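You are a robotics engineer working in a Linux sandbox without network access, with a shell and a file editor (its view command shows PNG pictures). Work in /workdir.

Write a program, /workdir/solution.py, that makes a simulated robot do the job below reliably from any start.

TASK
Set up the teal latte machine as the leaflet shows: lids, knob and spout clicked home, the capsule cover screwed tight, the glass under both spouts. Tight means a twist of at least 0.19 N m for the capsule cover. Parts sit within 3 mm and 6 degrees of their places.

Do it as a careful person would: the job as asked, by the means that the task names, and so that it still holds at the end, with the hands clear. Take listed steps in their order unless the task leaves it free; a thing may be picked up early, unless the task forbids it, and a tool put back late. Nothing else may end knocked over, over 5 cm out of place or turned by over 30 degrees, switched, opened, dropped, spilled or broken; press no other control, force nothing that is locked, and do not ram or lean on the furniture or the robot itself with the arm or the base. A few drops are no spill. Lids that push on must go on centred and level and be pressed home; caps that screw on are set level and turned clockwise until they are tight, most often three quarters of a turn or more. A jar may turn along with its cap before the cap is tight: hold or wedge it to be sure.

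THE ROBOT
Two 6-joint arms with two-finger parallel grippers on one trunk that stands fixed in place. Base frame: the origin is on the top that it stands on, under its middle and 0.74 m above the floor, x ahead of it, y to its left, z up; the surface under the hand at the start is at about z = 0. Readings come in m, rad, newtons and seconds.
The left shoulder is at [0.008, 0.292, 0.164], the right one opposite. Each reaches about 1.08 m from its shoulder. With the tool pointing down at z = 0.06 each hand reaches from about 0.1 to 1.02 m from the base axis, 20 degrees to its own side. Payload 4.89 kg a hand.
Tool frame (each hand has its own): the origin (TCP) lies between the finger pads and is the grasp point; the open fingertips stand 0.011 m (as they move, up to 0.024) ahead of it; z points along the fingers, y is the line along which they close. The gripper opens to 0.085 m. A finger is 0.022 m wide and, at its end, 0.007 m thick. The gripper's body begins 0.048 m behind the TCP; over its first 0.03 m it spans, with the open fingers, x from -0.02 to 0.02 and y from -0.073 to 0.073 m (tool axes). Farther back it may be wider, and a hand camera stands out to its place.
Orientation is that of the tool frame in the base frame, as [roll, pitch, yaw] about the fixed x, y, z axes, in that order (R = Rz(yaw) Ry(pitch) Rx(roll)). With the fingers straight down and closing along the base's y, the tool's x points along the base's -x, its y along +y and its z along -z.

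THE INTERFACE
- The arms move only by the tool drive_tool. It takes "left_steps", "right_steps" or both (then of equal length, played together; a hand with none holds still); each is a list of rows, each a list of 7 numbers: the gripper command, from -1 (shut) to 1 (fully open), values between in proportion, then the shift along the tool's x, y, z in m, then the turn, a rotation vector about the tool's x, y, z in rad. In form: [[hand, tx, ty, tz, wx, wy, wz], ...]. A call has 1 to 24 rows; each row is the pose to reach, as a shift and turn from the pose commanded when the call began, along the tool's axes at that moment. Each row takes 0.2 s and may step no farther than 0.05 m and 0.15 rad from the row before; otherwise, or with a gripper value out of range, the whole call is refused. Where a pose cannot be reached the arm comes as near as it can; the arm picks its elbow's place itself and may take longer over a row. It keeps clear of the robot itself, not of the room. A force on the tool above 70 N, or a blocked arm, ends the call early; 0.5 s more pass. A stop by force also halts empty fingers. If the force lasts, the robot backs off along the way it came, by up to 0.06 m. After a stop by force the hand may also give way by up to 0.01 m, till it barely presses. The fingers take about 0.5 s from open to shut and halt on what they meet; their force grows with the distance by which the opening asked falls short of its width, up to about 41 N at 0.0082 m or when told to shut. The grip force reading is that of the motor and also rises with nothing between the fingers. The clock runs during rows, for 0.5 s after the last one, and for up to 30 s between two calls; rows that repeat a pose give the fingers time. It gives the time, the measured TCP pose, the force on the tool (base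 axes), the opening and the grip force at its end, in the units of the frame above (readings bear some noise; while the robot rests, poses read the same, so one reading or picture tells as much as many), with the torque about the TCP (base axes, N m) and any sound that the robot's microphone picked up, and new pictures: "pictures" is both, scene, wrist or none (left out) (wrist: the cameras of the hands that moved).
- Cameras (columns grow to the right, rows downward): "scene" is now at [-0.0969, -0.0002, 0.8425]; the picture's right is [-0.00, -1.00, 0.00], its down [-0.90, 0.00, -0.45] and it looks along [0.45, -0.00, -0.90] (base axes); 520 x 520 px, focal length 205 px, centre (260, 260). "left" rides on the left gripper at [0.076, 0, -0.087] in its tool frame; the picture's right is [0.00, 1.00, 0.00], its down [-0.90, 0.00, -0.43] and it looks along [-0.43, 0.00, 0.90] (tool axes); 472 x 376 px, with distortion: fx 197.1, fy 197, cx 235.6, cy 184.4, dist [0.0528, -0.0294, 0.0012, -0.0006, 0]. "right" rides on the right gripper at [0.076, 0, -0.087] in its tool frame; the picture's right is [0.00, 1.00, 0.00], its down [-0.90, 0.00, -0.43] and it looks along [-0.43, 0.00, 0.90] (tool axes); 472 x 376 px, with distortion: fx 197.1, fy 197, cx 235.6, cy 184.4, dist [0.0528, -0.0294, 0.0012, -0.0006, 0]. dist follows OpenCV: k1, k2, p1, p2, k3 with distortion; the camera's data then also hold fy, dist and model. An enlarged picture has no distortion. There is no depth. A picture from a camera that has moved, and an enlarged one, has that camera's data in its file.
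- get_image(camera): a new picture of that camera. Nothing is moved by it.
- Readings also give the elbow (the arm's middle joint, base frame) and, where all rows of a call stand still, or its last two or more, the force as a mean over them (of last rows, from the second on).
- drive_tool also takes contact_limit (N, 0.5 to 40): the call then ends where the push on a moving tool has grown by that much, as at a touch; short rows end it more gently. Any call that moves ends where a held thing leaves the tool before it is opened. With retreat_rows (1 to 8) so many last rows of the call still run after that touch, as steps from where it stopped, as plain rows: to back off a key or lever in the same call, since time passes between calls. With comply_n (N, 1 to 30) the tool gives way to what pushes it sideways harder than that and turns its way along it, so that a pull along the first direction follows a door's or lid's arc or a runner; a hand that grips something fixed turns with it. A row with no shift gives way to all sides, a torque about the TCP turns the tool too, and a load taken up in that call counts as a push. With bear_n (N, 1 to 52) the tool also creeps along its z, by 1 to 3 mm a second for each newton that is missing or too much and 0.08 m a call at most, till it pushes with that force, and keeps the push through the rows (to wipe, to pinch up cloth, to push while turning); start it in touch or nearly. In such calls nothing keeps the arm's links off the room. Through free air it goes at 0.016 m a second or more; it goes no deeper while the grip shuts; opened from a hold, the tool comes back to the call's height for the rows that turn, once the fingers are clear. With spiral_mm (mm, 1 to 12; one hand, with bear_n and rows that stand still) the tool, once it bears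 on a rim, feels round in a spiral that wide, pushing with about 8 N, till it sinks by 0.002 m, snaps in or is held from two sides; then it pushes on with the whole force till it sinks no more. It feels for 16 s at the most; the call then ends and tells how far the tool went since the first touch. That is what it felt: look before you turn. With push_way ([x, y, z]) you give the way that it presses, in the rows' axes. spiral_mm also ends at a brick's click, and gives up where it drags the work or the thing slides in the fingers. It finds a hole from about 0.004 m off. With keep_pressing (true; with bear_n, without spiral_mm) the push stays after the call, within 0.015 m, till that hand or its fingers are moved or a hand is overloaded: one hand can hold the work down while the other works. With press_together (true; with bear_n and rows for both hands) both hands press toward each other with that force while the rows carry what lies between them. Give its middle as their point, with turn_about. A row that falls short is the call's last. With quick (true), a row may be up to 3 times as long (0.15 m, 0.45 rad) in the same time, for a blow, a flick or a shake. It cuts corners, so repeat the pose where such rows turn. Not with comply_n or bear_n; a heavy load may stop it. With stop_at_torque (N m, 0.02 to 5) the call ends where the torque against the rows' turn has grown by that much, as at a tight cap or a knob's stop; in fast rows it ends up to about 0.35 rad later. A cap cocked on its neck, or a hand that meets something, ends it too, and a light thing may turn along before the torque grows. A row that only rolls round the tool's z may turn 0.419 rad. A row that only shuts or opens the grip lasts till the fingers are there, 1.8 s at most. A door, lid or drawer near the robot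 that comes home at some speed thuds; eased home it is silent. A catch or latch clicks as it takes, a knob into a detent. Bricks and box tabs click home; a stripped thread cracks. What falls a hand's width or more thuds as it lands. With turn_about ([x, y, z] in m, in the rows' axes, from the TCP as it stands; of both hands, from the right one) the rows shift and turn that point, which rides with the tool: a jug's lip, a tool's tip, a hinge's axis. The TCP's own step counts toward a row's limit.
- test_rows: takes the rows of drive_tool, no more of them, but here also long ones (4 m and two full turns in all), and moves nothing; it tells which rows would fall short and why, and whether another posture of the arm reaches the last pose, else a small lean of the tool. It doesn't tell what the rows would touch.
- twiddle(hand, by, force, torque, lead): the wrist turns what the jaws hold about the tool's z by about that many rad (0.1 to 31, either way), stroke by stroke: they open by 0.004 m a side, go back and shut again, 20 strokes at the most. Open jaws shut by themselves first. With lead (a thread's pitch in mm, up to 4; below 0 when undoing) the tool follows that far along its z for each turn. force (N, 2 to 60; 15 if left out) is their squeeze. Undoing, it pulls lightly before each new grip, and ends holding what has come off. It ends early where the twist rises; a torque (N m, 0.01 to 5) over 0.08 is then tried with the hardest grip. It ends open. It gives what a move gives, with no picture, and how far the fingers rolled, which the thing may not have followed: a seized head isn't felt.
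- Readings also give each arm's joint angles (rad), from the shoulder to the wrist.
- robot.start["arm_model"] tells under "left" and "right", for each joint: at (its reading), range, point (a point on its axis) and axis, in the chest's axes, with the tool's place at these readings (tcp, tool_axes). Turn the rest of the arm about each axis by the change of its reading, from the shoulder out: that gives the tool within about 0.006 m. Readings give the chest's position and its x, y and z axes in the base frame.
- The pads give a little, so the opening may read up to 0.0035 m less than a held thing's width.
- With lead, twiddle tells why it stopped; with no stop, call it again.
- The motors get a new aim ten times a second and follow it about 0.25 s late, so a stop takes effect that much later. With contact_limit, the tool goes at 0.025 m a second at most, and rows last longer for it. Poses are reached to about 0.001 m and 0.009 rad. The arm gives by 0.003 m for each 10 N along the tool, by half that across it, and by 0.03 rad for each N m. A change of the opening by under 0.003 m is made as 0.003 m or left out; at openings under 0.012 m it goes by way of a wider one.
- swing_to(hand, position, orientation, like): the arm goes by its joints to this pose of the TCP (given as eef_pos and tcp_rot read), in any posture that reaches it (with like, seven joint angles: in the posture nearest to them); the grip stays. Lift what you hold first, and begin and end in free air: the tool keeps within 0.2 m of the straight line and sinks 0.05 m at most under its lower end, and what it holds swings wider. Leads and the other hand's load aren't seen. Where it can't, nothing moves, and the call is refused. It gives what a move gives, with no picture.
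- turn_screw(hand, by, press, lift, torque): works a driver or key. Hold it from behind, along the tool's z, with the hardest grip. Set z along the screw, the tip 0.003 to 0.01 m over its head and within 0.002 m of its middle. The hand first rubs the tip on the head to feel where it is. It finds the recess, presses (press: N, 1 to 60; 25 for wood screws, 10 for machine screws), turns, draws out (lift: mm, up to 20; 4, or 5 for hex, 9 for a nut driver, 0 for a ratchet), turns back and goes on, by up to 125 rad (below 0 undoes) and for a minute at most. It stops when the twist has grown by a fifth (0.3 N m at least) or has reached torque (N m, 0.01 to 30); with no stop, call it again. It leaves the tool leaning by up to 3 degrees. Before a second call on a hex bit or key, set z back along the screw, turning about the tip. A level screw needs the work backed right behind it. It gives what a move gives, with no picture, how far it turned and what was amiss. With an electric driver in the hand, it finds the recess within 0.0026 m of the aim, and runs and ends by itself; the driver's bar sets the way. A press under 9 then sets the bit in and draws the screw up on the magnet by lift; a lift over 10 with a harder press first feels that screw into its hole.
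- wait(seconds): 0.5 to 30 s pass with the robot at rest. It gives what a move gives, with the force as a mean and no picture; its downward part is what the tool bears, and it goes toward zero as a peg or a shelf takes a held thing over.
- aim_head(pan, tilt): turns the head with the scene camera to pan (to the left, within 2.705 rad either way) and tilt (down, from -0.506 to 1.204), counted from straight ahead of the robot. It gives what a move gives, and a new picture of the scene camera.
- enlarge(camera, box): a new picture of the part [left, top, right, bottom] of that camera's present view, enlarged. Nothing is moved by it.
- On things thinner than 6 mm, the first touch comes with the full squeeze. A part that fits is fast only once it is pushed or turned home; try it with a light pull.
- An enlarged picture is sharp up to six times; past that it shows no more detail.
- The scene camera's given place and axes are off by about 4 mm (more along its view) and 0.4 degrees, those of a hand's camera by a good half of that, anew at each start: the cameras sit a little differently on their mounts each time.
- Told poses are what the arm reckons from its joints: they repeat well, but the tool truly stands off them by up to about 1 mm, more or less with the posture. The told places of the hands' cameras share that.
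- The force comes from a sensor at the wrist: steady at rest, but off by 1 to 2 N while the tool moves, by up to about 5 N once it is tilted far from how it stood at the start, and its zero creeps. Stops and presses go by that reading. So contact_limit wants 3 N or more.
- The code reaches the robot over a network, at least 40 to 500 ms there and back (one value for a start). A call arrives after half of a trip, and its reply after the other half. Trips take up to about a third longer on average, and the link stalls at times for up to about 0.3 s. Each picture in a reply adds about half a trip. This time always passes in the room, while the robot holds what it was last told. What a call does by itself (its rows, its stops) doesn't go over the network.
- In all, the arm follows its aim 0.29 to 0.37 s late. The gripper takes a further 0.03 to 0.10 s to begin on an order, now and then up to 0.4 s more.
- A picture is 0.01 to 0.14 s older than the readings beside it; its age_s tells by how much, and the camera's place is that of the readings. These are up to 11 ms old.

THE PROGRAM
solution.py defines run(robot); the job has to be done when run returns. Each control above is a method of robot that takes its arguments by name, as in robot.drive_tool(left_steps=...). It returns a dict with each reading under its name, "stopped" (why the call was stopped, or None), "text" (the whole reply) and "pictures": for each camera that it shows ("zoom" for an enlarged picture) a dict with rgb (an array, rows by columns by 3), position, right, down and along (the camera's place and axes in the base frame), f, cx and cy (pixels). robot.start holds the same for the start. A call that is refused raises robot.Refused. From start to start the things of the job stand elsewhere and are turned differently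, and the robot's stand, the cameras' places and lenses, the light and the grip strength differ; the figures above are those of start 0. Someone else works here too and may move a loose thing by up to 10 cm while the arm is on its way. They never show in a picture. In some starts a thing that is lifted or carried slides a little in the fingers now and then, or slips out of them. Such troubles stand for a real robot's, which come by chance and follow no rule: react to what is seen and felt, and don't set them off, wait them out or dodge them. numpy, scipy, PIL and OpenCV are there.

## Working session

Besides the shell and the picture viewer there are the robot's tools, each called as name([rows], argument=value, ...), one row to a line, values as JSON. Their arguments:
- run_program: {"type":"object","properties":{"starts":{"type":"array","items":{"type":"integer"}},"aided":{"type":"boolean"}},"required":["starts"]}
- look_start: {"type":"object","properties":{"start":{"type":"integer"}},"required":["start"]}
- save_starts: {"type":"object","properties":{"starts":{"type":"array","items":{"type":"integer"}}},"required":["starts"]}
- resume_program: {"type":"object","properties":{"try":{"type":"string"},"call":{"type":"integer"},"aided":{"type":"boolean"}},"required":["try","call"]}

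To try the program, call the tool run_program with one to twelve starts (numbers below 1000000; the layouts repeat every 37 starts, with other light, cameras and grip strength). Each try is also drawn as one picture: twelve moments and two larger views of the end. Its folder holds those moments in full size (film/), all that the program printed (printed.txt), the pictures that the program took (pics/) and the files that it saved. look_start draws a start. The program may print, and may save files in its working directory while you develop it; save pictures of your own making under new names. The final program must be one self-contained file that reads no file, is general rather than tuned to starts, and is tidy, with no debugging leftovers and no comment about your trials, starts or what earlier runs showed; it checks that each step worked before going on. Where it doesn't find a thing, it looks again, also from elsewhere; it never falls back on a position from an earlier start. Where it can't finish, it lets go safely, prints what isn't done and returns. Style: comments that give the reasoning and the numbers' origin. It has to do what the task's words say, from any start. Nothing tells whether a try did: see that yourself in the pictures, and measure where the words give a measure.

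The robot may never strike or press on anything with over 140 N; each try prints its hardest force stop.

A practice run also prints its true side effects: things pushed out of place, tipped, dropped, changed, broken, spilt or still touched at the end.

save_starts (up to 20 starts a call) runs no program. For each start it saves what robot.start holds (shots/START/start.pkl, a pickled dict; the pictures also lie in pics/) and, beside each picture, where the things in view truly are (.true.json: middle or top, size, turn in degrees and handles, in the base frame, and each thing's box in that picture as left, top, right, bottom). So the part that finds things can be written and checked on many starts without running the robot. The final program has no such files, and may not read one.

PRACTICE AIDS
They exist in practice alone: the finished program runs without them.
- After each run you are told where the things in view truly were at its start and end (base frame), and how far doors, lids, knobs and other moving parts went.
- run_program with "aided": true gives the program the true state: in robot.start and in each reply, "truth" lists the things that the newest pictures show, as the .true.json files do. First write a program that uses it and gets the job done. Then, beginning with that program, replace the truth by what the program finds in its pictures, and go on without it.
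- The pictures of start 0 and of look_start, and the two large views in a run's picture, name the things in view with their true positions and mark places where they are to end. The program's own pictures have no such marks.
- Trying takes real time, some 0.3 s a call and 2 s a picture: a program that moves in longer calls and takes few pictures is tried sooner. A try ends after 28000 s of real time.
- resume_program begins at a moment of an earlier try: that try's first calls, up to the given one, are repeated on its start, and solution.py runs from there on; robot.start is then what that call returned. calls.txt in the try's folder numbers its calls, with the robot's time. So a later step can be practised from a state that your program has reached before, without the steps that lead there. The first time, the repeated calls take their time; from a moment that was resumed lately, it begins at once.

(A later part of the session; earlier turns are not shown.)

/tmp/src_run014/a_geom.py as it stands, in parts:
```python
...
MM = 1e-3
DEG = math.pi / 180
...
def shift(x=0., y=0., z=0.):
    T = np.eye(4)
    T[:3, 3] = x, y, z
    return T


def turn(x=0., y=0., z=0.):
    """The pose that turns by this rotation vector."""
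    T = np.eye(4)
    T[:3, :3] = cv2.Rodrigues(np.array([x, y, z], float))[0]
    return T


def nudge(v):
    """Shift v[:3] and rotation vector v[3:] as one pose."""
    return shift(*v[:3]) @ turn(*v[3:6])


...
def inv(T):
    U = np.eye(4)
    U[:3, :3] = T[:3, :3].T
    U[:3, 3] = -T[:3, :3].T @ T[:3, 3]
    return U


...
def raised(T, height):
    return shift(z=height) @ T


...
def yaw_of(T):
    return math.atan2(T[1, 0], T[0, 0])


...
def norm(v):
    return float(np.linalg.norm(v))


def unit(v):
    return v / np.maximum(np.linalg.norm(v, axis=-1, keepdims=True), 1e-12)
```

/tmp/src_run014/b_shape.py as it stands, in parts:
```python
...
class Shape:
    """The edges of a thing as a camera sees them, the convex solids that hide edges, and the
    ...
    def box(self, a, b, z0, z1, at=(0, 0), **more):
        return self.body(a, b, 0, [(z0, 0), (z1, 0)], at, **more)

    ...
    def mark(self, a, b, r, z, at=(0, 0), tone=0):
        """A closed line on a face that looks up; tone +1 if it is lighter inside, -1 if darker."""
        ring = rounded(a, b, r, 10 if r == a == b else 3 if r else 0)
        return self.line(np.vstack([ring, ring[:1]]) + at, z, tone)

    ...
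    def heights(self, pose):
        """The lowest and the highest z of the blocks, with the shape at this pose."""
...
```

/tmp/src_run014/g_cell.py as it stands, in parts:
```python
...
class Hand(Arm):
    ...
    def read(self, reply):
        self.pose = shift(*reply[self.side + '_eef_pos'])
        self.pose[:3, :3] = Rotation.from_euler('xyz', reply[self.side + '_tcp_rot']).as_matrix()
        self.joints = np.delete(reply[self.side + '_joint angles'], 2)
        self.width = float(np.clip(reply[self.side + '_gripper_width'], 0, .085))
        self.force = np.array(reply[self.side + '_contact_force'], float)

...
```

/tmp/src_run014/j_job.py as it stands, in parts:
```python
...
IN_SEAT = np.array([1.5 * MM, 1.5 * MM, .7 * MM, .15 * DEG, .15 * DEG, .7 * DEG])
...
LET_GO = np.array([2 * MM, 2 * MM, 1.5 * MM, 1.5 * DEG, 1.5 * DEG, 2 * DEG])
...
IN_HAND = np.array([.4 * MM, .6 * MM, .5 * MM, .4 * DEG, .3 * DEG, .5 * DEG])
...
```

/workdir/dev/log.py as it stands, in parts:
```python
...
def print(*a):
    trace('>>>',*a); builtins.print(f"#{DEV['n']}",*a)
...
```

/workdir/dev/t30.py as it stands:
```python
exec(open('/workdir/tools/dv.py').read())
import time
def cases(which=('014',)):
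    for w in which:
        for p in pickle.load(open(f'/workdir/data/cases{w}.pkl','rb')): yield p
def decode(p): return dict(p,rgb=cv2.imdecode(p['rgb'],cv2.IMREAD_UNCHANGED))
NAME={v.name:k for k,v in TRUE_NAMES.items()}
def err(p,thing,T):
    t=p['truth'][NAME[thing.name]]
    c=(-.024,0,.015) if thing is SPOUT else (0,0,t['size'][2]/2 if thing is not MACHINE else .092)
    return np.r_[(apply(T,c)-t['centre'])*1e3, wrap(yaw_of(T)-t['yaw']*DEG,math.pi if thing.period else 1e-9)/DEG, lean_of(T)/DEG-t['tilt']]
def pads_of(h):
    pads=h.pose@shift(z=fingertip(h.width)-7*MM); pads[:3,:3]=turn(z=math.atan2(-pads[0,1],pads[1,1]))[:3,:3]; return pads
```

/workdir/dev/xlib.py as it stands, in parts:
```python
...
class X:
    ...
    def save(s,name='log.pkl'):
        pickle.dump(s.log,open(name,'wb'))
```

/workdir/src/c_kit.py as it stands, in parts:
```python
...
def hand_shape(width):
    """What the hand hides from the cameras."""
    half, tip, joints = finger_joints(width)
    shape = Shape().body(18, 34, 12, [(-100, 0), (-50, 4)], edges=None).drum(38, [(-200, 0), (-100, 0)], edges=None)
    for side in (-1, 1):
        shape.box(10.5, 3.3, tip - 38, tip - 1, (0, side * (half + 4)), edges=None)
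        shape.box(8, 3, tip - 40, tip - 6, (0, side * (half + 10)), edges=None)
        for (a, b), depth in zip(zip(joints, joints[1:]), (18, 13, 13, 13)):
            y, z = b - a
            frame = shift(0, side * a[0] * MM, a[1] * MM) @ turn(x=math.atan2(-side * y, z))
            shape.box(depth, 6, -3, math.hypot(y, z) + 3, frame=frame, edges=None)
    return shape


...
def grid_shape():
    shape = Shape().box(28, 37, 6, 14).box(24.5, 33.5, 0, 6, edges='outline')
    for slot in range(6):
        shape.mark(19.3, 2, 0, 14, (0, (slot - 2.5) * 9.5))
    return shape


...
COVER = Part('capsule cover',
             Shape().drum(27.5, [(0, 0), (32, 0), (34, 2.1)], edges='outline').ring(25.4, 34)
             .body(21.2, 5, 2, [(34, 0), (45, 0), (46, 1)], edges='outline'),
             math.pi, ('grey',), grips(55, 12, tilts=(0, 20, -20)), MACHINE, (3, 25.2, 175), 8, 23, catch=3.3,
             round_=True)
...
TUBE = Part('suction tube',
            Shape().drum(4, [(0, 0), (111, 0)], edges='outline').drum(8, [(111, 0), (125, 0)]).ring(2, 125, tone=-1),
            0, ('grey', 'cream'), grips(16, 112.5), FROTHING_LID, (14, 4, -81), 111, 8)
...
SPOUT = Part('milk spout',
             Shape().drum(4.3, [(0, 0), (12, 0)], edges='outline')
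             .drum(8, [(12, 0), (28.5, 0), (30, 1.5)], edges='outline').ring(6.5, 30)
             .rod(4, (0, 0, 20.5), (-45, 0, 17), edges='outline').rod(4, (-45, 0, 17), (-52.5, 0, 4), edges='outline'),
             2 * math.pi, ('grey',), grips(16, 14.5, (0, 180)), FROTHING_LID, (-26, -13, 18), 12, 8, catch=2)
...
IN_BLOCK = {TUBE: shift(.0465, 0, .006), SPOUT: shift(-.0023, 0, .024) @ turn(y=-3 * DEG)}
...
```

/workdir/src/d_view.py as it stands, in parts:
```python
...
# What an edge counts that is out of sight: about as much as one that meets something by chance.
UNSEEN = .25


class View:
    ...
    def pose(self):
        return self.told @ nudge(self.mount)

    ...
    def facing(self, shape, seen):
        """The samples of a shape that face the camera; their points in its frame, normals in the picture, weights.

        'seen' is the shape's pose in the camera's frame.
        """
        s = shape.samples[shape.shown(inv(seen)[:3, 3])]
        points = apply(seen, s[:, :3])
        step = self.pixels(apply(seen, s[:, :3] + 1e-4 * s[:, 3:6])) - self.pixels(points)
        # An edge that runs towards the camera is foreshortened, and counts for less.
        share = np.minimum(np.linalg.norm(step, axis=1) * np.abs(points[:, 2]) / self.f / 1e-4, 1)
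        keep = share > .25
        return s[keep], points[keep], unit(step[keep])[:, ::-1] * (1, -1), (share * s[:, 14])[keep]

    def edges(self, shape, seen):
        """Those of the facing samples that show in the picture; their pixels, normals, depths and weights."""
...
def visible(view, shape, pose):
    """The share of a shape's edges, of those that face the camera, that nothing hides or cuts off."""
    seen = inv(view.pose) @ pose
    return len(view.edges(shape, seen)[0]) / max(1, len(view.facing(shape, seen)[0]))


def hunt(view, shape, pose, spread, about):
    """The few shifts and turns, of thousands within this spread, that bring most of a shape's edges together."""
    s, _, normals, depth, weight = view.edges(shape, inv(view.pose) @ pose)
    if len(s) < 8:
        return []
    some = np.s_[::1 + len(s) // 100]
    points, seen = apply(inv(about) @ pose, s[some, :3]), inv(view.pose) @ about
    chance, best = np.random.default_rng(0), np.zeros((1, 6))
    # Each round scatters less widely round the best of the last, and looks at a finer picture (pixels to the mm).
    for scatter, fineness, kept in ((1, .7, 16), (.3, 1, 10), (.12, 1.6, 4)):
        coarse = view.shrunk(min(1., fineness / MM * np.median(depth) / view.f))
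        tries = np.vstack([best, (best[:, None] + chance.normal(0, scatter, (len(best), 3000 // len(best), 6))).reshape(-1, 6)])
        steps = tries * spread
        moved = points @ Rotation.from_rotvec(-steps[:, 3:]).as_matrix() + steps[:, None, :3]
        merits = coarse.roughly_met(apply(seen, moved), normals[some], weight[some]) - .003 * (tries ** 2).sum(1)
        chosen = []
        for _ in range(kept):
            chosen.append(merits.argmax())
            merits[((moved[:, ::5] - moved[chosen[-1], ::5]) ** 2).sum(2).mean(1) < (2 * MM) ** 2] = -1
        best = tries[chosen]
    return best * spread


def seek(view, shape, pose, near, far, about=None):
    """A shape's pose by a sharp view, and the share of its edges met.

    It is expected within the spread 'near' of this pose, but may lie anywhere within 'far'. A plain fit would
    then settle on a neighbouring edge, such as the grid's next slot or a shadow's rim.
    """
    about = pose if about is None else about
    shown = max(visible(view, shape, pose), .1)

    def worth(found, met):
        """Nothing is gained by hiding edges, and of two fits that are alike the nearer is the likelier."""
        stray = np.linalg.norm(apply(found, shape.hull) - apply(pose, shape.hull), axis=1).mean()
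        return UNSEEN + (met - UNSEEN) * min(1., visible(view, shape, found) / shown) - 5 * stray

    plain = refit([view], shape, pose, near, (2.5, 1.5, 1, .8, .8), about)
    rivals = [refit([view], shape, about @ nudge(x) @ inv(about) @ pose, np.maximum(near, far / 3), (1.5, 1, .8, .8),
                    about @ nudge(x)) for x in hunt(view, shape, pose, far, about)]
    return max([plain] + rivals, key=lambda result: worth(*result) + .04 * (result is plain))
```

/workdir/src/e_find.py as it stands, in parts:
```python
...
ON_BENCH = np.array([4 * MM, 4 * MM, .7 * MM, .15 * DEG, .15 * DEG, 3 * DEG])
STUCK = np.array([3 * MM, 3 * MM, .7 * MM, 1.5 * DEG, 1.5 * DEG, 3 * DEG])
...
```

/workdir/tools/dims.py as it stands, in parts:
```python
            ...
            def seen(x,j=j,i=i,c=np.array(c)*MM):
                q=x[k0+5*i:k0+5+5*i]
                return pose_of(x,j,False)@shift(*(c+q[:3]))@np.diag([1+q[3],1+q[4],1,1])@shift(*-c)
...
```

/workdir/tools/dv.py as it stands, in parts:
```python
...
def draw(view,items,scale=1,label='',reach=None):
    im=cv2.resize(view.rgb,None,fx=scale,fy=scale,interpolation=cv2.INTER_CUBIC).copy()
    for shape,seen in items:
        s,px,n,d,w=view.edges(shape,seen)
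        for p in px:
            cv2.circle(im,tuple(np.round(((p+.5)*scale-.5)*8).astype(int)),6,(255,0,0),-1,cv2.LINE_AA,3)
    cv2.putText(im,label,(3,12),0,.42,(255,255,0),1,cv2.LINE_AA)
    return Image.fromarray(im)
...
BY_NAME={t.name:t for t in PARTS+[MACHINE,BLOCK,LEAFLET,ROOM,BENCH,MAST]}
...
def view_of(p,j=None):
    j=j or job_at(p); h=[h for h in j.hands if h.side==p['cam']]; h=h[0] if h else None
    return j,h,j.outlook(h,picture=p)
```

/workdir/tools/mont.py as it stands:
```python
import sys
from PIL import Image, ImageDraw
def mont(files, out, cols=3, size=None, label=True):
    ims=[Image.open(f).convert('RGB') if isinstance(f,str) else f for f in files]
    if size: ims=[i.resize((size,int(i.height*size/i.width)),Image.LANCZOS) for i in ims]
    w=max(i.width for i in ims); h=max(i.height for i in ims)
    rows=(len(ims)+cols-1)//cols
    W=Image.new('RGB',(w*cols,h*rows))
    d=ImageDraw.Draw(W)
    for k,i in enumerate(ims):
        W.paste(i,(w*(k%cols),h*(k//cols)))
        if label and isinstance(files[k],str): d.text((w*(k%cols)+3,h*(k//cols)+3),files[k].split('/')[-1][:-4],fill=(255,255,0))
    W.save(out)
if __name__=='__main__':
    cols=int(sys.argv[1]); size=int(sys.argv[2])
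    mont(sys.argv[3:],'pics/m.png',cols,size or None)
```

View /workdir/pics/m.png

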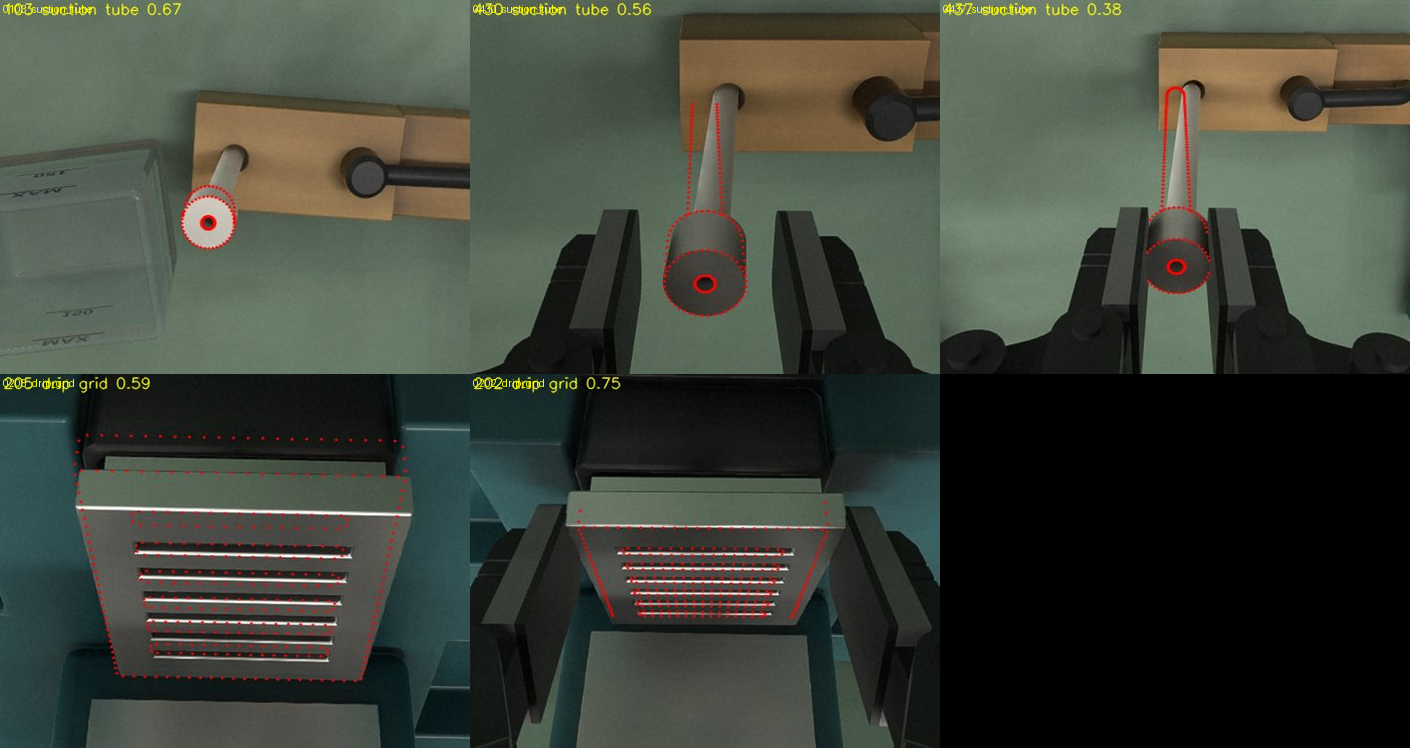

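```bash
cd /workdir; cat > dev/t32.py <<'E'
exec(open('/workdir/dev/t30.py').read())
from collections import defaultdict
only=sys.argv[1:] 
R=defaultdict(list); rng=np.random.default_rng(1); ims=[]
FAR=lambda part: np.array([4*MM,.6*MM,5*MM,(2 if part in IN_BLOCK else .6)*DEG,(2.5 if part is TUBE else 5)*DEG,(4 if part is SPOUT else .6)*DEG])
for p in cases():
    if p['what']!='measure_load' or only and not any(o in p['name'] for o in only): continue
    p=decode(p); j,h,v=view_of(p); part=h.load[0]; pads=pads_of(h)
    if p['truth'][NAME[part.name]]['tilt']>60: continue
    for k in range(2):
        d=rng.uniform(-1,1,6)*np.array([5*MM,0,4*MM,0,(3 if part is TUBE else 7)*DEG,5*DEG*(part is SPOUT)])+[0,0,3*MM,0,0,0] if k else np.zeros(6)
        T,met=seek(v,part.shape,pads@nudge(d)@inv(pads)@h.load_pose,IN_HAND,FAR(part),pads)
        e=err(p,part,T); R[part.name,k].append([norm(e[:2]),abs(e[2]),abs(e[3]),abs(e[4]),met])
        if norm(e[:3])>3.2 or abs(e[4])>3.5 or met<.5:
            print(p['run'],p['n'],part.name,k,'%.2f'%met,e); ims.append(draw(v,[(part.shape,inv(v.pose)@T)],1,f"{p['run']} {p['n']} {k} {met:.2f}"))
for k,r in sorted(R.items()):
    r=np.array(r); print(k,len(r),'median',np.median(r,0),'90%',np.percentile(r[:,:4],90,axis=0),'min met %.2f'%r[:,4].min())
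for f in glob.glob('/tmp/i??.png'): os.remove(f)
for i,im in enumerate(ims[:16]): im.save(f'/tmp/i{i:02d}.png')
E
time python3 dev/t32.py
```

```text
014_start74 448 capsule 1 0.93 [-0.31  0.22  3.81  0.    0.27]
014_start74 581 suction tube 1 0.61 [-3.33 -2.51  4.14 -0.    0.51]
014_start75 318 suction tube 1 0.75 [-1.87 -1.42  3.5   0.    0.63]
014_start75 369 milk spout 0 0.73 [ 0.54 -0.28  0.87  0.53  4.15]
014_start75 369 milk spout 1 0.76 [ 0.63 -1.02  1.75 -0.05  4.08]
014_start76 94 drip tray 0 0.73 [-3.05 -0.44  1.35 -0.22  0.17]
014_start76 94 drip tray 1 0.74 [-3.7  -0.3   1.71 -0.35  0.05]
014_start76 132 drip grid 1 0.52 [-1.68  3.52  3.98 -1.17  2.01]
014_start76 335 suction tube 1 0.65 [-6.15 -5.38  5.13  0.    4.37]
014_start76 356 froth knob 1 0.74 [ 0.47 -0.17 -0.84  0.    5.35]
014_start76 389 milk spout 1 0.87 [0.09 0.78 0.81 0.04 3.58]
014_start77 96 drip grid 1 0.49 [ 2.7  -1.51  3.76  0.46 -0.01]
014_start77 301 suction tube 0 0.77 [-2.53 -1.21  2.33 -0.    0.94]
014_start77 301 suction tube 1 0.73 [-1.89 -0.99  3.7  -0.    0.79]
014_start78 203 tank lid 1 0.50 [ 2.14 -2.49  1.84  0.26  1.9 ]
014_start78 399 suction tube 0 0.80 [-1.72 -1.07  2.84  0.    0.22]
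014_start78 399 suction tube 1 0.81 [-2.47 -1.37  1.89 -0.    1.17]
014_start78 401 suction tube 1 0.70 [-4.73 -5.03  3.73 -0.    4.93]
014_start78 502 glass 1 0.24 [-0.36 -0.31  7.88 -0.    0.43]
014_start79 94 drip grid 1 0.47 [-0.77  0.5   3.52  0.24  1.66]
014_start79 125 water tank 1 0.59 [ 0.08 -2.95  1.27 -0.58  2.82]
014_start80 123 drip grid 1 0.74 [ 3.03 -1.22 -1.28 -0.55  1.22]
014_start80 240 capsule 1 0.79 [ 1.18 -0.3  -4.1   0.   10.68]
014_start80 344 suction tube 1 0.73 [-1.24 -0.9   3.33 -0.    1.02]
014_start81 162 drip grid 1 0.61 [-0.31  0.79  2.04 -0.56  3.95]
014_start81 173 drip grid 0 0.66 [ 1.98 -0.04  2.09 -0.57 -4.93]
014_start81 181 drip grid 0 0.66 [ 2.07 -0.36  3.13 -0.59 -4.41]
014_start81 181 drip grid 1 0.86 [ 1.03 -0.06 10.31 -0.01 13.97]
014_start81 189 drip grid 0 0.62 [ 1.92 -0.26  2.8  -0.48 -3.57]
014_start81 189 drip grid 1 0.74 [-3.57 -0.03 11.44  0.16 14.44]
014_start81 194 drip grid 1 0.55 [ 4.13  0.07  0.95 -0.66 -2.47]
014_start81 202 drip grid 1 0.86 [ 5.49 -0.46  8.13 -0.75 14.14]
014_start81 437 suction tube 1 0.80 [-1.13 -0.47  3.13  0.   -0.38]
014_start82 373 suction tube 1 0.75 [-0.98 -1.04  3.13  0.    0.08]
014_start82 375 suction tube 1 0.67 [ 0.81 -3.32  0.5  -0.    2.68]
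014_start83 109 drip grid 1 0.48 [-1.46  0.16  2.34  0.17  6.35]
014_start83 256 milk container 0 0.50 [ 0.24 -0.13  0.16  0.07  0.16]
014_start83 320 suction tube 1 0.79 [-2.95 -2.92  4.26  0.    0.31]
014_start83 322 suction tube 1 0.58 [-1.26 -1.87  4.96 -0.    0.58]
014_start83 330 suction tube 1 0.61 [-3.28 -3.51  3.04 -0.   -0.3 ]
014_start83 338 suction tube 1 0.61 [-2.66 -3.14  1.6  -0.    0.46]
014_start83 426 milk spout 0 0.83 [-1.13 -1.94 -2.48 -0.19  0.1 ]
014_start83 434 milk spout 0 0.80 [-0.14 -2.34 -2.26 -1.02  0.18]
014_start83 438 milk spout 0 0.82 [-0.33 -2.43 -2.29 -1.    0.16]
014_start84 294 suction tube 0 0.68 [-0.37 -4.91  0.98 -0.    3.06]
014_start84 294 suction tube 1 0.66 [-0.43 -5.42  3.15  0.    2.87]
014_start84 405 glass 1 0.29 [-3.31  1.39  2.02  0.    4.02]
014_start85 128 drip grid 1 0.75 [-0.86  1.78  8.59 -0.24 12.58]
014_start85 130 drip grid 1 0.82 [ -7.73  -1.16 -11.02   0.62  21.08]
014_start85 134 drip grid 1 0.56 [ 4.64  0.52  2.08 -0.74  0.32]
014_start85 338 suction tube 1 0.70 [-0.64 -1.39  3.41  0.    0.11]
('capsule', 0) 24 median [0.57 0.39 0.   0.83 0.82] 90% [1.07 1.15 0.   1.89] min met 0.71
('capsule', 1) 24 median [0.54 1.08 0.   1.09 0.82] 90% [1.47 2.59 0.   2.57] min met 0.74
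('capsule cover', 0) 27 median [0.54 0.97 0.45 0.26 0.74] 90% [0.93 1.41 1.14 0.46] min met 0.65
('capsule cover', 1) 27 median [0.49 0.8  0.49 0.4  0.74] 90% [0.95 1.23 1.32 0.69] min met 0.65
('drip grid', 0) 34 median [0.65 0.35 0.26 0.46 0.78] 90% [1.97 1.93 0.75 3.06] min met 0.60
('drip grid', 1) 34 median [1.25 0.73 0.33 0.62 0.77] 90% [ 4.06  8.45  0.68 13.55] min met 0.47
('drip tray', 0) 29 median [1.46 0.94 0.3  0.34 0.73] 90% [2.24 2.22 0.64 1.14] min met 0.63
('drip tray', 1) 29 median [1.36 0.97 0.27 0.78 0.74] 90% [2.19 2.35 0.8  1.32] min met 0.63
('froth knob', 0) 23 median [0.5  0.52 0.   0.3  0.89] 90% [1.49 1.12 0.   0.54] min met 0.82
('froth knob', 1) 23 median [0.65 0.79 0.   0.85 0.88] 90% [1.58 1.01 0.   2.6 ] min met 0.74
('frothing lid', 0) 25 median [0.69 0.86 0.22 0.39 0.88] 90% [1.08 1.22 0.63 0.65] min met 0.85
('frothing lid', 1) 25 median [0.67 0.77 0.23 0.41 0.88] 90% [0.99 1.2  0.66 0.86] min met 0.85
('glass', 0) 30 median [0.56 1.56 0.   0.28 0.75] 90% [0.83 2.09 0.   0.54] min met 0.63
('glass', 1) 30 median [0.61 1.49 0.   0.31 0.75] 90% [1.   2.13 0.   0.54] min met 0.24
('milk container', 0) 24 median [0.55 0.36 0.32 0.48 0.62] 90% [0.9  0.86 0.55 0.9 ] min met 0.50
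('milk container', 1) 24 median [0.68 0.36 0.37 0.59 0.62] 90% [1.28 0.85 0.55 1.09] min met 0.53
('milk spout', 0) 24 median [0.8  1.03 0.38 0.73 0.8 ] 90% [2.09 2.16 1.02 2.39] min met 0.66
('milk spout', 1) 24 median [0.81 0.93 0.27 1.28 0.81] 90% [1.45 2.19 0.91 3.43] min met 0.67
('suction tube', 0) 29 median [0.59 0.82 0.   0.38 0.71] 90% [2.07 2.07 0.   0.74] min met 0.57
('suction tube', 1) 29 median [1.5  2.39 0.   0.43 0.73] 90% [4.93 4.16 0.   2.72] min met 0.58
('tank lid', 0) 27 median [0.63 0.92 0.26 0.48 0.83] 90% [1.32 1.55 0.54 0.89] min met 0.67
('tank lid', 1) 27 median [0.65 1.11 0.23 0.63 0.83] 90% [1.39 1.74 0.55 1.1 ] min met 0.50
('water tank', 0) 24 median [0.74 0.37 0.31 0.3  0.72] 90% [1.12 0.79 0.49 0.61] min met 0.60
('water tank', 1) 24 median [0.82 0.47 0.33 0.33 0.73] 90% [1.35 1.07 0.57 0.64] min met 0.59
real	2m4.689s
user	2m0.582s
sys	0m3.245s
```

```bash
cd /workdir; python3 dev/t32.py grid tube >/tmp/o.txt; python3 tools/mont.py 4 400 /tmp/i??.png
```

```text
(no output)
```

View /workdir/pics/m.png

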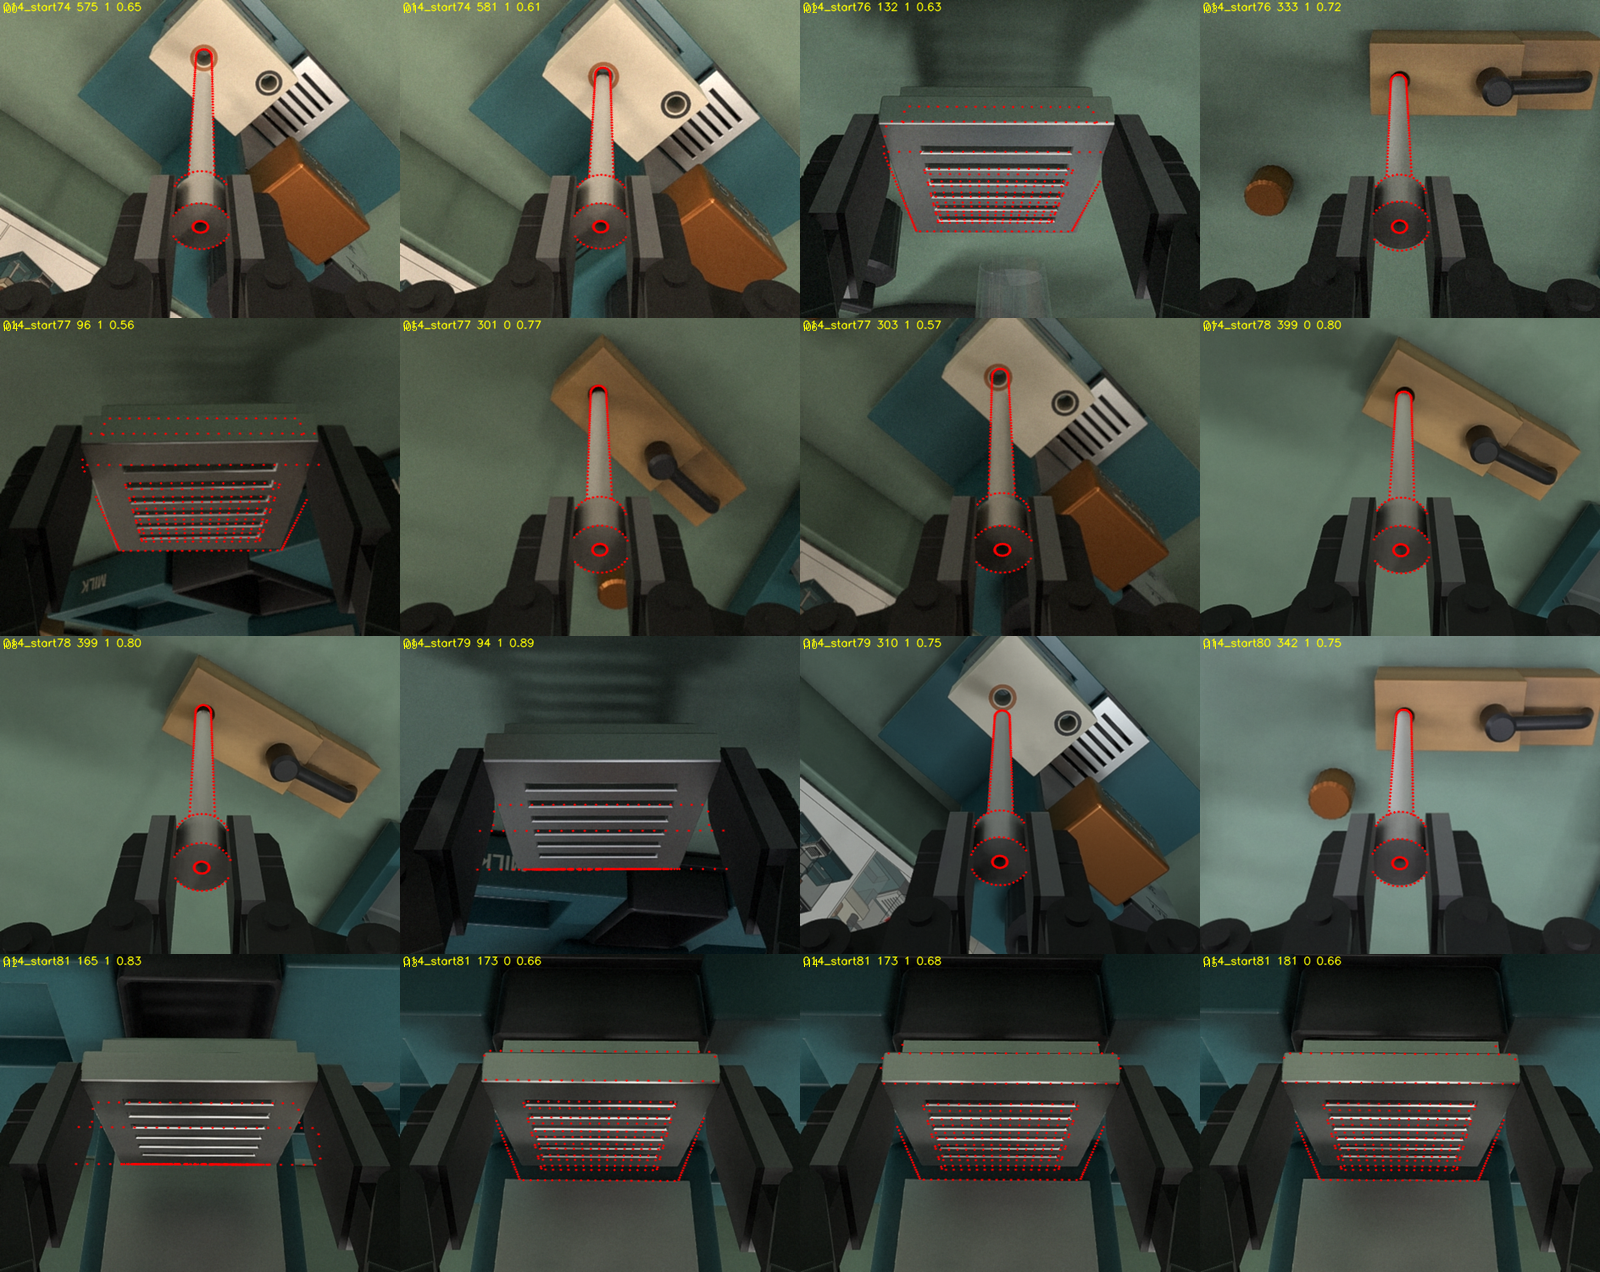

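```bash
cd /workdir; python3 - <<'E'
s=open('src/c_kit.py').read()
s=s.replace('''    shape = Shape().box(28, 37, 6, 14).box(24.5, 33.5, 0, 6, edges='outline')
    for slot in range(6):
        shape.mark(19.3, 2, 0, 14, (0, (slot - 2.5) * 9.5))
    return shape
''','''    shape = Shape()
    for slot in range(6):
        shape.mark(19.3, 2, 0, 14, (0, (slot - 2.5) * 9.5))
    # Each slot fits the next one too, so the slots must not outvote the outline.
    shape.samples[:, 14] *= np.where(np.abs(shape.samples[:, 3]) > .5, .2, 1)
    return shape.box(28, 37, 6, 14).box(24.5, 33.5, 0, 5.5, edges='outline')
''')
open('src/c_kit.py','w').write(s)
s=open('src/d_view.py').read()
s=s.replace("chance, best = np.random.default_rng(0), np.zeros((1, 6))","best = np.zeros((1, 6))").replace("chance.normal","CHANCE.normal").replace("UNSEEN = .25\n","UNSEEN = .25\nCHANCE = np.random.default_rng(0)\n")
open('src/d_view.py','w').write(s)
E
python3 dev/t32.py grid ; python3 tools/mont.py 4 400 /tmp/i??.png; python3 - <<'E'
exec(open('/workdir/dev/t30.py').read())
p=next(cases())
for k,t in p['truth'].items(): print(k,t['size'])
E
```

```text
014_start76 132 drip grid 1 0.59 [-2.45  5.52  1.2  -0.99  4.15]
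014_start81 181 drip grid 1 0.69 [ 5.58  0.04  0.46 -0.57 -3.25]
014_start81 194 drip grid 1 0.69 [-0.64 -0.01  3.28 -0.69 -2.89]
014_start85 128 drip grid 1 0.72 [-6.39  9.65  6.26 -0.86 12.54]
('drip grid', 0) 34 median [0.61 0.28 0.25 0.41 0.73] 90% [1.61 0.75 0.72 0.71] min met 0.60
('drip grid', 1) 34 median [0.8  0.43 0.35 0.39 0.72] 90% [2.21 1.57 0.69 2.29] min met 0.58
teal latte machine [0.286, 0.17, 0.183]
small drip tray [0.056, 0.074, 0.024]
drip grid [0.056, 0.074, 0.014]
tall water tank [0.085, 0.054, 0.14]
short milk container [0.075, 0.054, 0.095]
suction tube [0.016, 0.016, 0.125]
latte glass [0.055, 0.055, 0.076]
water tank lid [0.086, 0.055, 0.026]
capsule cover [0.055, 0.055, 0.046]
frothing lid [0.076, 0.055, 0.03]
milk spout [0.064, 0.016, 0.03]
leaflet [0.42, 0.193, 0.265]
letter d [0.034, 0.012, 0.057]
letter e [0.034, 0.012, 0.057]
letter h [0.034, 0.012, 0.057]
letter f [0.034, 0.012, 0.057]
purple coffee capsule [0.037, 0.037, 0.026]
drying block [0.125, 0.04, 0.036]
froth knob [0.028, 0.028, 0.022]
letter i [0.034, 0.012, 0.057]
```

View /workdir/pics/m.png

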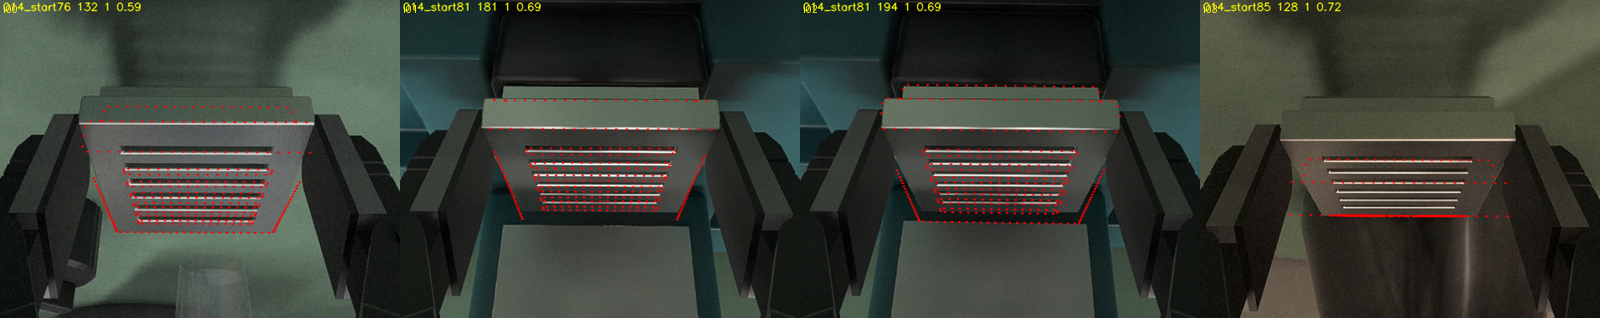

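```bash
cd /workdir; python3 - <<'E'
s=open('src/d_view.py').read()
s=s.replace('''        keep = share > .25
''','''        # So do marks on a face that is seen at a grazing angle, since they crowd together.
        squarely = np.abs((unit(points) @ seen[:3, :3] * s[:, 6:9]).sum(1))
        share *= np.where((s[:, 6:9] == s[:, 9:12]).all(1), np.minimum(squarely / .3, 1), 1)
        keep = share > .25
''')
s=s.replace('''    shown = max(visible(view, shape, pose), .1)

''','''
    def shown(there):
        return view.edges(shape, inv(view.pose) @ there)[4].sum() + 1

''').replace("min(1., visible(view, shape, found) / shown)","min(1., shown(found) / shown(pose))").replace("(.12, 1.6, 4)","(.12, 1.6, 6)").replace("(.3, 1, 10)","(.3, 1, 14)").replace("(1, .7, 16)","(1, .7, 24)").replace("3000 //","4000 //")
open('src/d_view.py','w').write(s)
E
python3 dev/t32.py grid glass tube | tail -32
cat > dev/t33.py <<'E'
exec(open('/workdir/dev/t30.py').read())
from collections import defaultdict
what=sys.argv[1]; only=sys.argv[2:] 
R=defaultdict(list); rng=np.random.default_rng(1); ims=[]
for p in cases():
    if p['what']!=what or only and not any(o in p['name'] for o in only): continue
    p=decode(p); j,h,v=view_of(p); part=BY_NAME[p['name']]; pose=j.places[part]
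    if p['truth'][NAME[part.name]]['tilt']>60: continue
    for k in range(2):
        about=shift(*pose[:3,3])
        if what=='measure':
            stuck=part in IN_BLOCK
            near=STUCK if stuck else ON_BENCH; far=np.array([3*MM,3*MM,.7*MM,2.5*DEG,2.5*DEG,5*DEG]) if stuck else np.array([6*MM,6*MM,.3*MM,0,0,5*DEG])
            d=rng.uniform(-1,1,6)*far*1.6*k
            if not stuck: pose=raised(pose,-part.shape.heights(pose)[0])
        elif what=='measure_seat':
            near=IN_SEAT; far=np.array([2.5*MM,2.5*MM,.7*MM,0,0,1*DEG]); d=rng.uniform(-1,1,6)*far*1.5*k
        else:
            near=LET_GO; far=np.array([4*MM,4*MM,3*MM,4*DEG,4*DEG,4*DEG]); d=rng.uniform(-1,1,6)*far*1.3*k
            if part is COVER: pose=pose@turn(z=p['truth'][NAME[part.name]]['yaw']*DEG-yaw_of(pose))
        T,met=seek(v,part.shape,about@nudge(d)@inv(about)@pose,near,far,about)
        e=err(p,part,T); R[part.name,k].append([norm(e[:2]),abs(e[2]),abs(e[3]),abs(e[4]),met])
        if norm(e[:3])>3 or abs(e[4])>3 or met<.5:
            print(p['run'],p['n'],part.name,k,'old %.2f new %.2f'%(p['met'],met),e); ims.append(draw(v,[(part.shape,inv(v.pose)@T)],1,f"{p['run']} {p['n']} {k} {met:.2f}"))
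for k,r in sorted(R.items()):
    r=np.array(r); print(k,len(r),'median',np.median(r,0),'90%',np.percentile(r[:,:4],90,axis=0),'min met %.2f'%r[:,4].min())
for f in glob.glob(f'/tmp/{what}??.png'): os.remove(f)
for i,im in enumerate(ims[:16]): im.save(f'/tmp/{what}{i:02d}.png')
E
(python3 dev/t33.py measure > /tmp/a.txt &  python3 dev/t33.py measure_seat > /tmp/b.txt; python3 dev/t33.py check > /tmp/c.txt; wait); cat /tmp/a.txt
```

```text
014_start74 575 suction tube 1 0.64 [-2.49 -2.37  4.26  0.    0.88]
014_start74 581 suction tube 0 0.62 [-3.09 -2.27  3.01 -0.    1.02]
014_start74 581 suction tube 1 0.62 [-3.42 -2.63  3.77  0.    0.92]
014_start77 301 suction tube 1 0.73 [-2.69 -1.36  2.68 -0.    0.93]
014_start78 401 suction tube 1 0.75 [-0.8  -1.03  3.85  0.    0.65]
014_start79 310 suction tube 1 0.76 [-0.94 -1.66  3.1   0.    0.9 ]
014_start80 344 suction tube 1 0.74 [-1.13 -0.94  3.29 -0.    1.03]
014_start81 173 drip grid 1 0.74 [ 3.55  0.82 -0.93 -0.59 -0.84]
014_start81 202 drip grid 1 0.73 [ 5.82  0.69 -0.26  0.4  -2.83]
014_start81 437 suction tube 0 0.81 [-2.14 -0.32  3.3   0.   -0.41]
014_start81 443 suction tube 1 0.71 [-0.71 -2.23  3.8   0.   -0.04]
014_start81 447 suction tube 1 0.72 [-0.33 -0.9   3.1  -0.   -0.18]
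014_start82 375 suction tube 1 0.67 [ 0.78 -3.55  1.4   0.    2.54]
014_start83 91 drip grid 1 0.68 [ 3.84 -1.23 -1.74  0.18 -0.24]
014_start83 320 suction tube 1 0.81 [-2.96 -2.9   4.39 -0.    0.22]
014_start83 322 suction tube 1 0.64 [-2.21 -2.26  5.15 -0.    0.19]
014_start83 330 suction tube 1 0.62 [-3.2  -3.48  2.86 -0.   -0.24]
014_start83 338 suction tube 1 0.60 [-2.92 -3.42  2.31  0.    0.37]
014_start84 294 suction tube 1 0.67 [-0.4  -5.29  2.58  0.    2.92]
014_start84 405 glass 1 0.35 [ 3.14 -2.57  0.53  0.    8.42]
014_start85 130 drip grid 1 0.58 [ 3.6   1.22 -1.59 -0.14  1.19]
014_start85 134 drip grid 1 0.55 [ 3.19  1.1  -0.91 -0.45 -0.11]
014_start85 336 suction tube 1 0.79 [-2.24 -0.69  2.84  0.    0.66]
('drip grid', 0) 34 median [0.55 0.37 0.26 0.38 0.73] 90% [1.49 0.85 0.72 0.71] min met 0.60
('drip grid', 1) 34 median [0.71 0.56 0.3  0.42 0.72] 90% [3.56 1.27 0.59 0.83] min met 0.55
('glass', 0) 30 median [0.56 1.56 0.   0.28 0.75] 90% [0.83 2.09 0.   0.54] min met 0.63
('glass', 1) 30 median [0.59 1.44 0.   0.3  0.75] 90% [0.92 2.04 0.   0.6 ] min met 0.35
('suction tube', 0) 29 median [0.82 0.82 0.   0.4  0.7 ] 90% [2.2  2.11 0.   1.02] min met 0.57
('suction tube', 1) 29 median [1.91 2.39 0.   0.6  0.73] 90% [4.35 3.93 0.   1.39] min met 0.59
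014_start75 360 milk spout 1 old 0.76 new 0.79 [ 0.28 -0.9  -1.72 -0.4   4.01]
014_start76 330 suction tube 0 old 0.73 new 0.79 [-3.21 -0.3   1.27 -0.    1.76]
014_start77 363 milk spout 1 old 0.72 new 0.75 [ 2.03  2.26 -1.19  0.31 -0.94]
014_start78 396 suction tube 1 old 0.84 new 0.89 [-3.25 -1.75  1.3   0.    1.85]
014_start79 301 suction tube 1 old 0.83 new 0.83 [-2.79  0.29  0.01  0.    3.07]
014_start80 339 suction tube 1 old 0.85 new 0.89 [-2.79 -0.04  1.34 -0.    1.87]
014_start80 405 milk spout 1 old 0.89 new 0.89 [ 0.08  2.03  3.06 -0.36  0.02]
014_start81 427 suction tube 1 old 0.56 new 0.74 [ 3.29 -1.31 -0.53  0.    0.03]
014_start83 310 suction tube 1 old 0.74 new 0.76 [-1.12 -1.32 -2.62  0.    2.99]
014_start84 289 suction tube 1 old 0.81 new 0.81 [-2.68 -1.38 -0.61 -0.    2.56]
('capsule', 0) 24 median [0.78 0.07 0.   0.02 0.73] 90% [1.36 0.39 0.   0.03] min met 0.68
('capsule', 1) 24 median [0.65 0.35 0.   0.02 0.74] 90% [1.08 0.74 0.   0.03] min met 0.70
('capsule cover', 0) 30 median [0.63 0.58 0.31 0.03 0.75] 90% [1.17 0.79 0.57 0.07] min met 0.63
('capsule cover', 1) 30 median [0.64 0.68 0.54 0.03 0.75] 90% [1.18 1.07 2.36 0.07] min met 0.65
('drip grid', 0) 26 median [0.6  0.18 0.13 0.06 0.8 ] 90% [1.47 0.45 0.47 0.15] min met 0.69
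('drip grid', 1) 26 median [0.67 0.3  0.14 0.06 0.81] 90% [1.55 0.52 0.55 0.16] min met 0.69
('drip tray', 0) 28 median [0.96 0.47 0.22 0.05 0.81] 90% [1.76 1.01 0.36 0.11] min met 0.73
('drip tray', 1) 28 median [1.08 0.52 0.25 0.04 0.8 ] 90% [1.7  1.05 0.36 0.17] min met 0.68
('froth knob', 0) 24 median [0.62 0.23 0.   0.02 0.88] 90% [0.89 0.43 0.   0.03] min met 0.82
('froth knob', 1) 24 median [0.73 0.47 0.   0.02 0.89] 90% [1.05 0.75 0.   0.04] min met 0.84
('frothing lid', 0) 26 median [0.79 0.62 0.23 0.09 0.91] 90% [0.99 0.89 0.62 0.19] min met 0.86
('frothing lid', 1) 26 median [0.83 0.65 0.23 0.09 0.91] 90% [1.02 0.95 0.63 0.18] min met 0.86
('glass', 0) 22 median [0.47 1.37 0.   0.19 0.86] 90% [0.84 1.78 0.   0.24] min met 0.78
('glass', 1) 22 median [0.47 1.39 0.   0.18 0.87] 90% [0.84 1.76 0.   0.25] min met 0.78
('milk container', 0) 24 median [0.5  0.41 0.52 0.2  0.73] 90% [0.89 1.31 0.89 0.33] min met 0.51
('milk container', 1) 24 median [0.6  0.4  0.47 0.19 0.73] 90% [0.96 1.28 0.81 0.34] min met 0.53
('milk spout', 0) 20 median [0.98 0.62 0.26 0.25 0.83] 90% [1.49 1.43 0.42 1.38] min met 0.70
('milk spout', 1) 20 median [0.89 1.14 0.34 1.13 0.78] 90% [1.91 2.12 0.69 2.45] min met 0.70
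('suction tube', 0) 24 median [0.95 0.46 0.   0.37 0.82] 90% [1.84 1.19 0.   1.52] min met 0.74
('suction tube', 1) 24 median [1.83 0.51 0.   1.52 0.83] 90% [2.95 1.33 0.   2.48] min met 0.74
('tank lid', 0) 28 median [0.52 0.39 0.25 0.05 0.81] 90% [1.17 0.65 0.57 0.09] min met 0.61
('tank lid', 1) 28 median [0.55 0.42 0.33 0.04 0.82] 90% [1.17 0.76 0.74 0.1 ] min met 0.61
('water tank', 0) 24 median [0.46 0.27 0.19 0.34 0.8 ] 90% [0.84 0.57 0.44 0.46] min met 0.68
('water tank', 1) 24 median [0.49 0.24 0.2  0.34 0.81] 90% [0.86 0.55 0.46 0.46] min met 0.69
```

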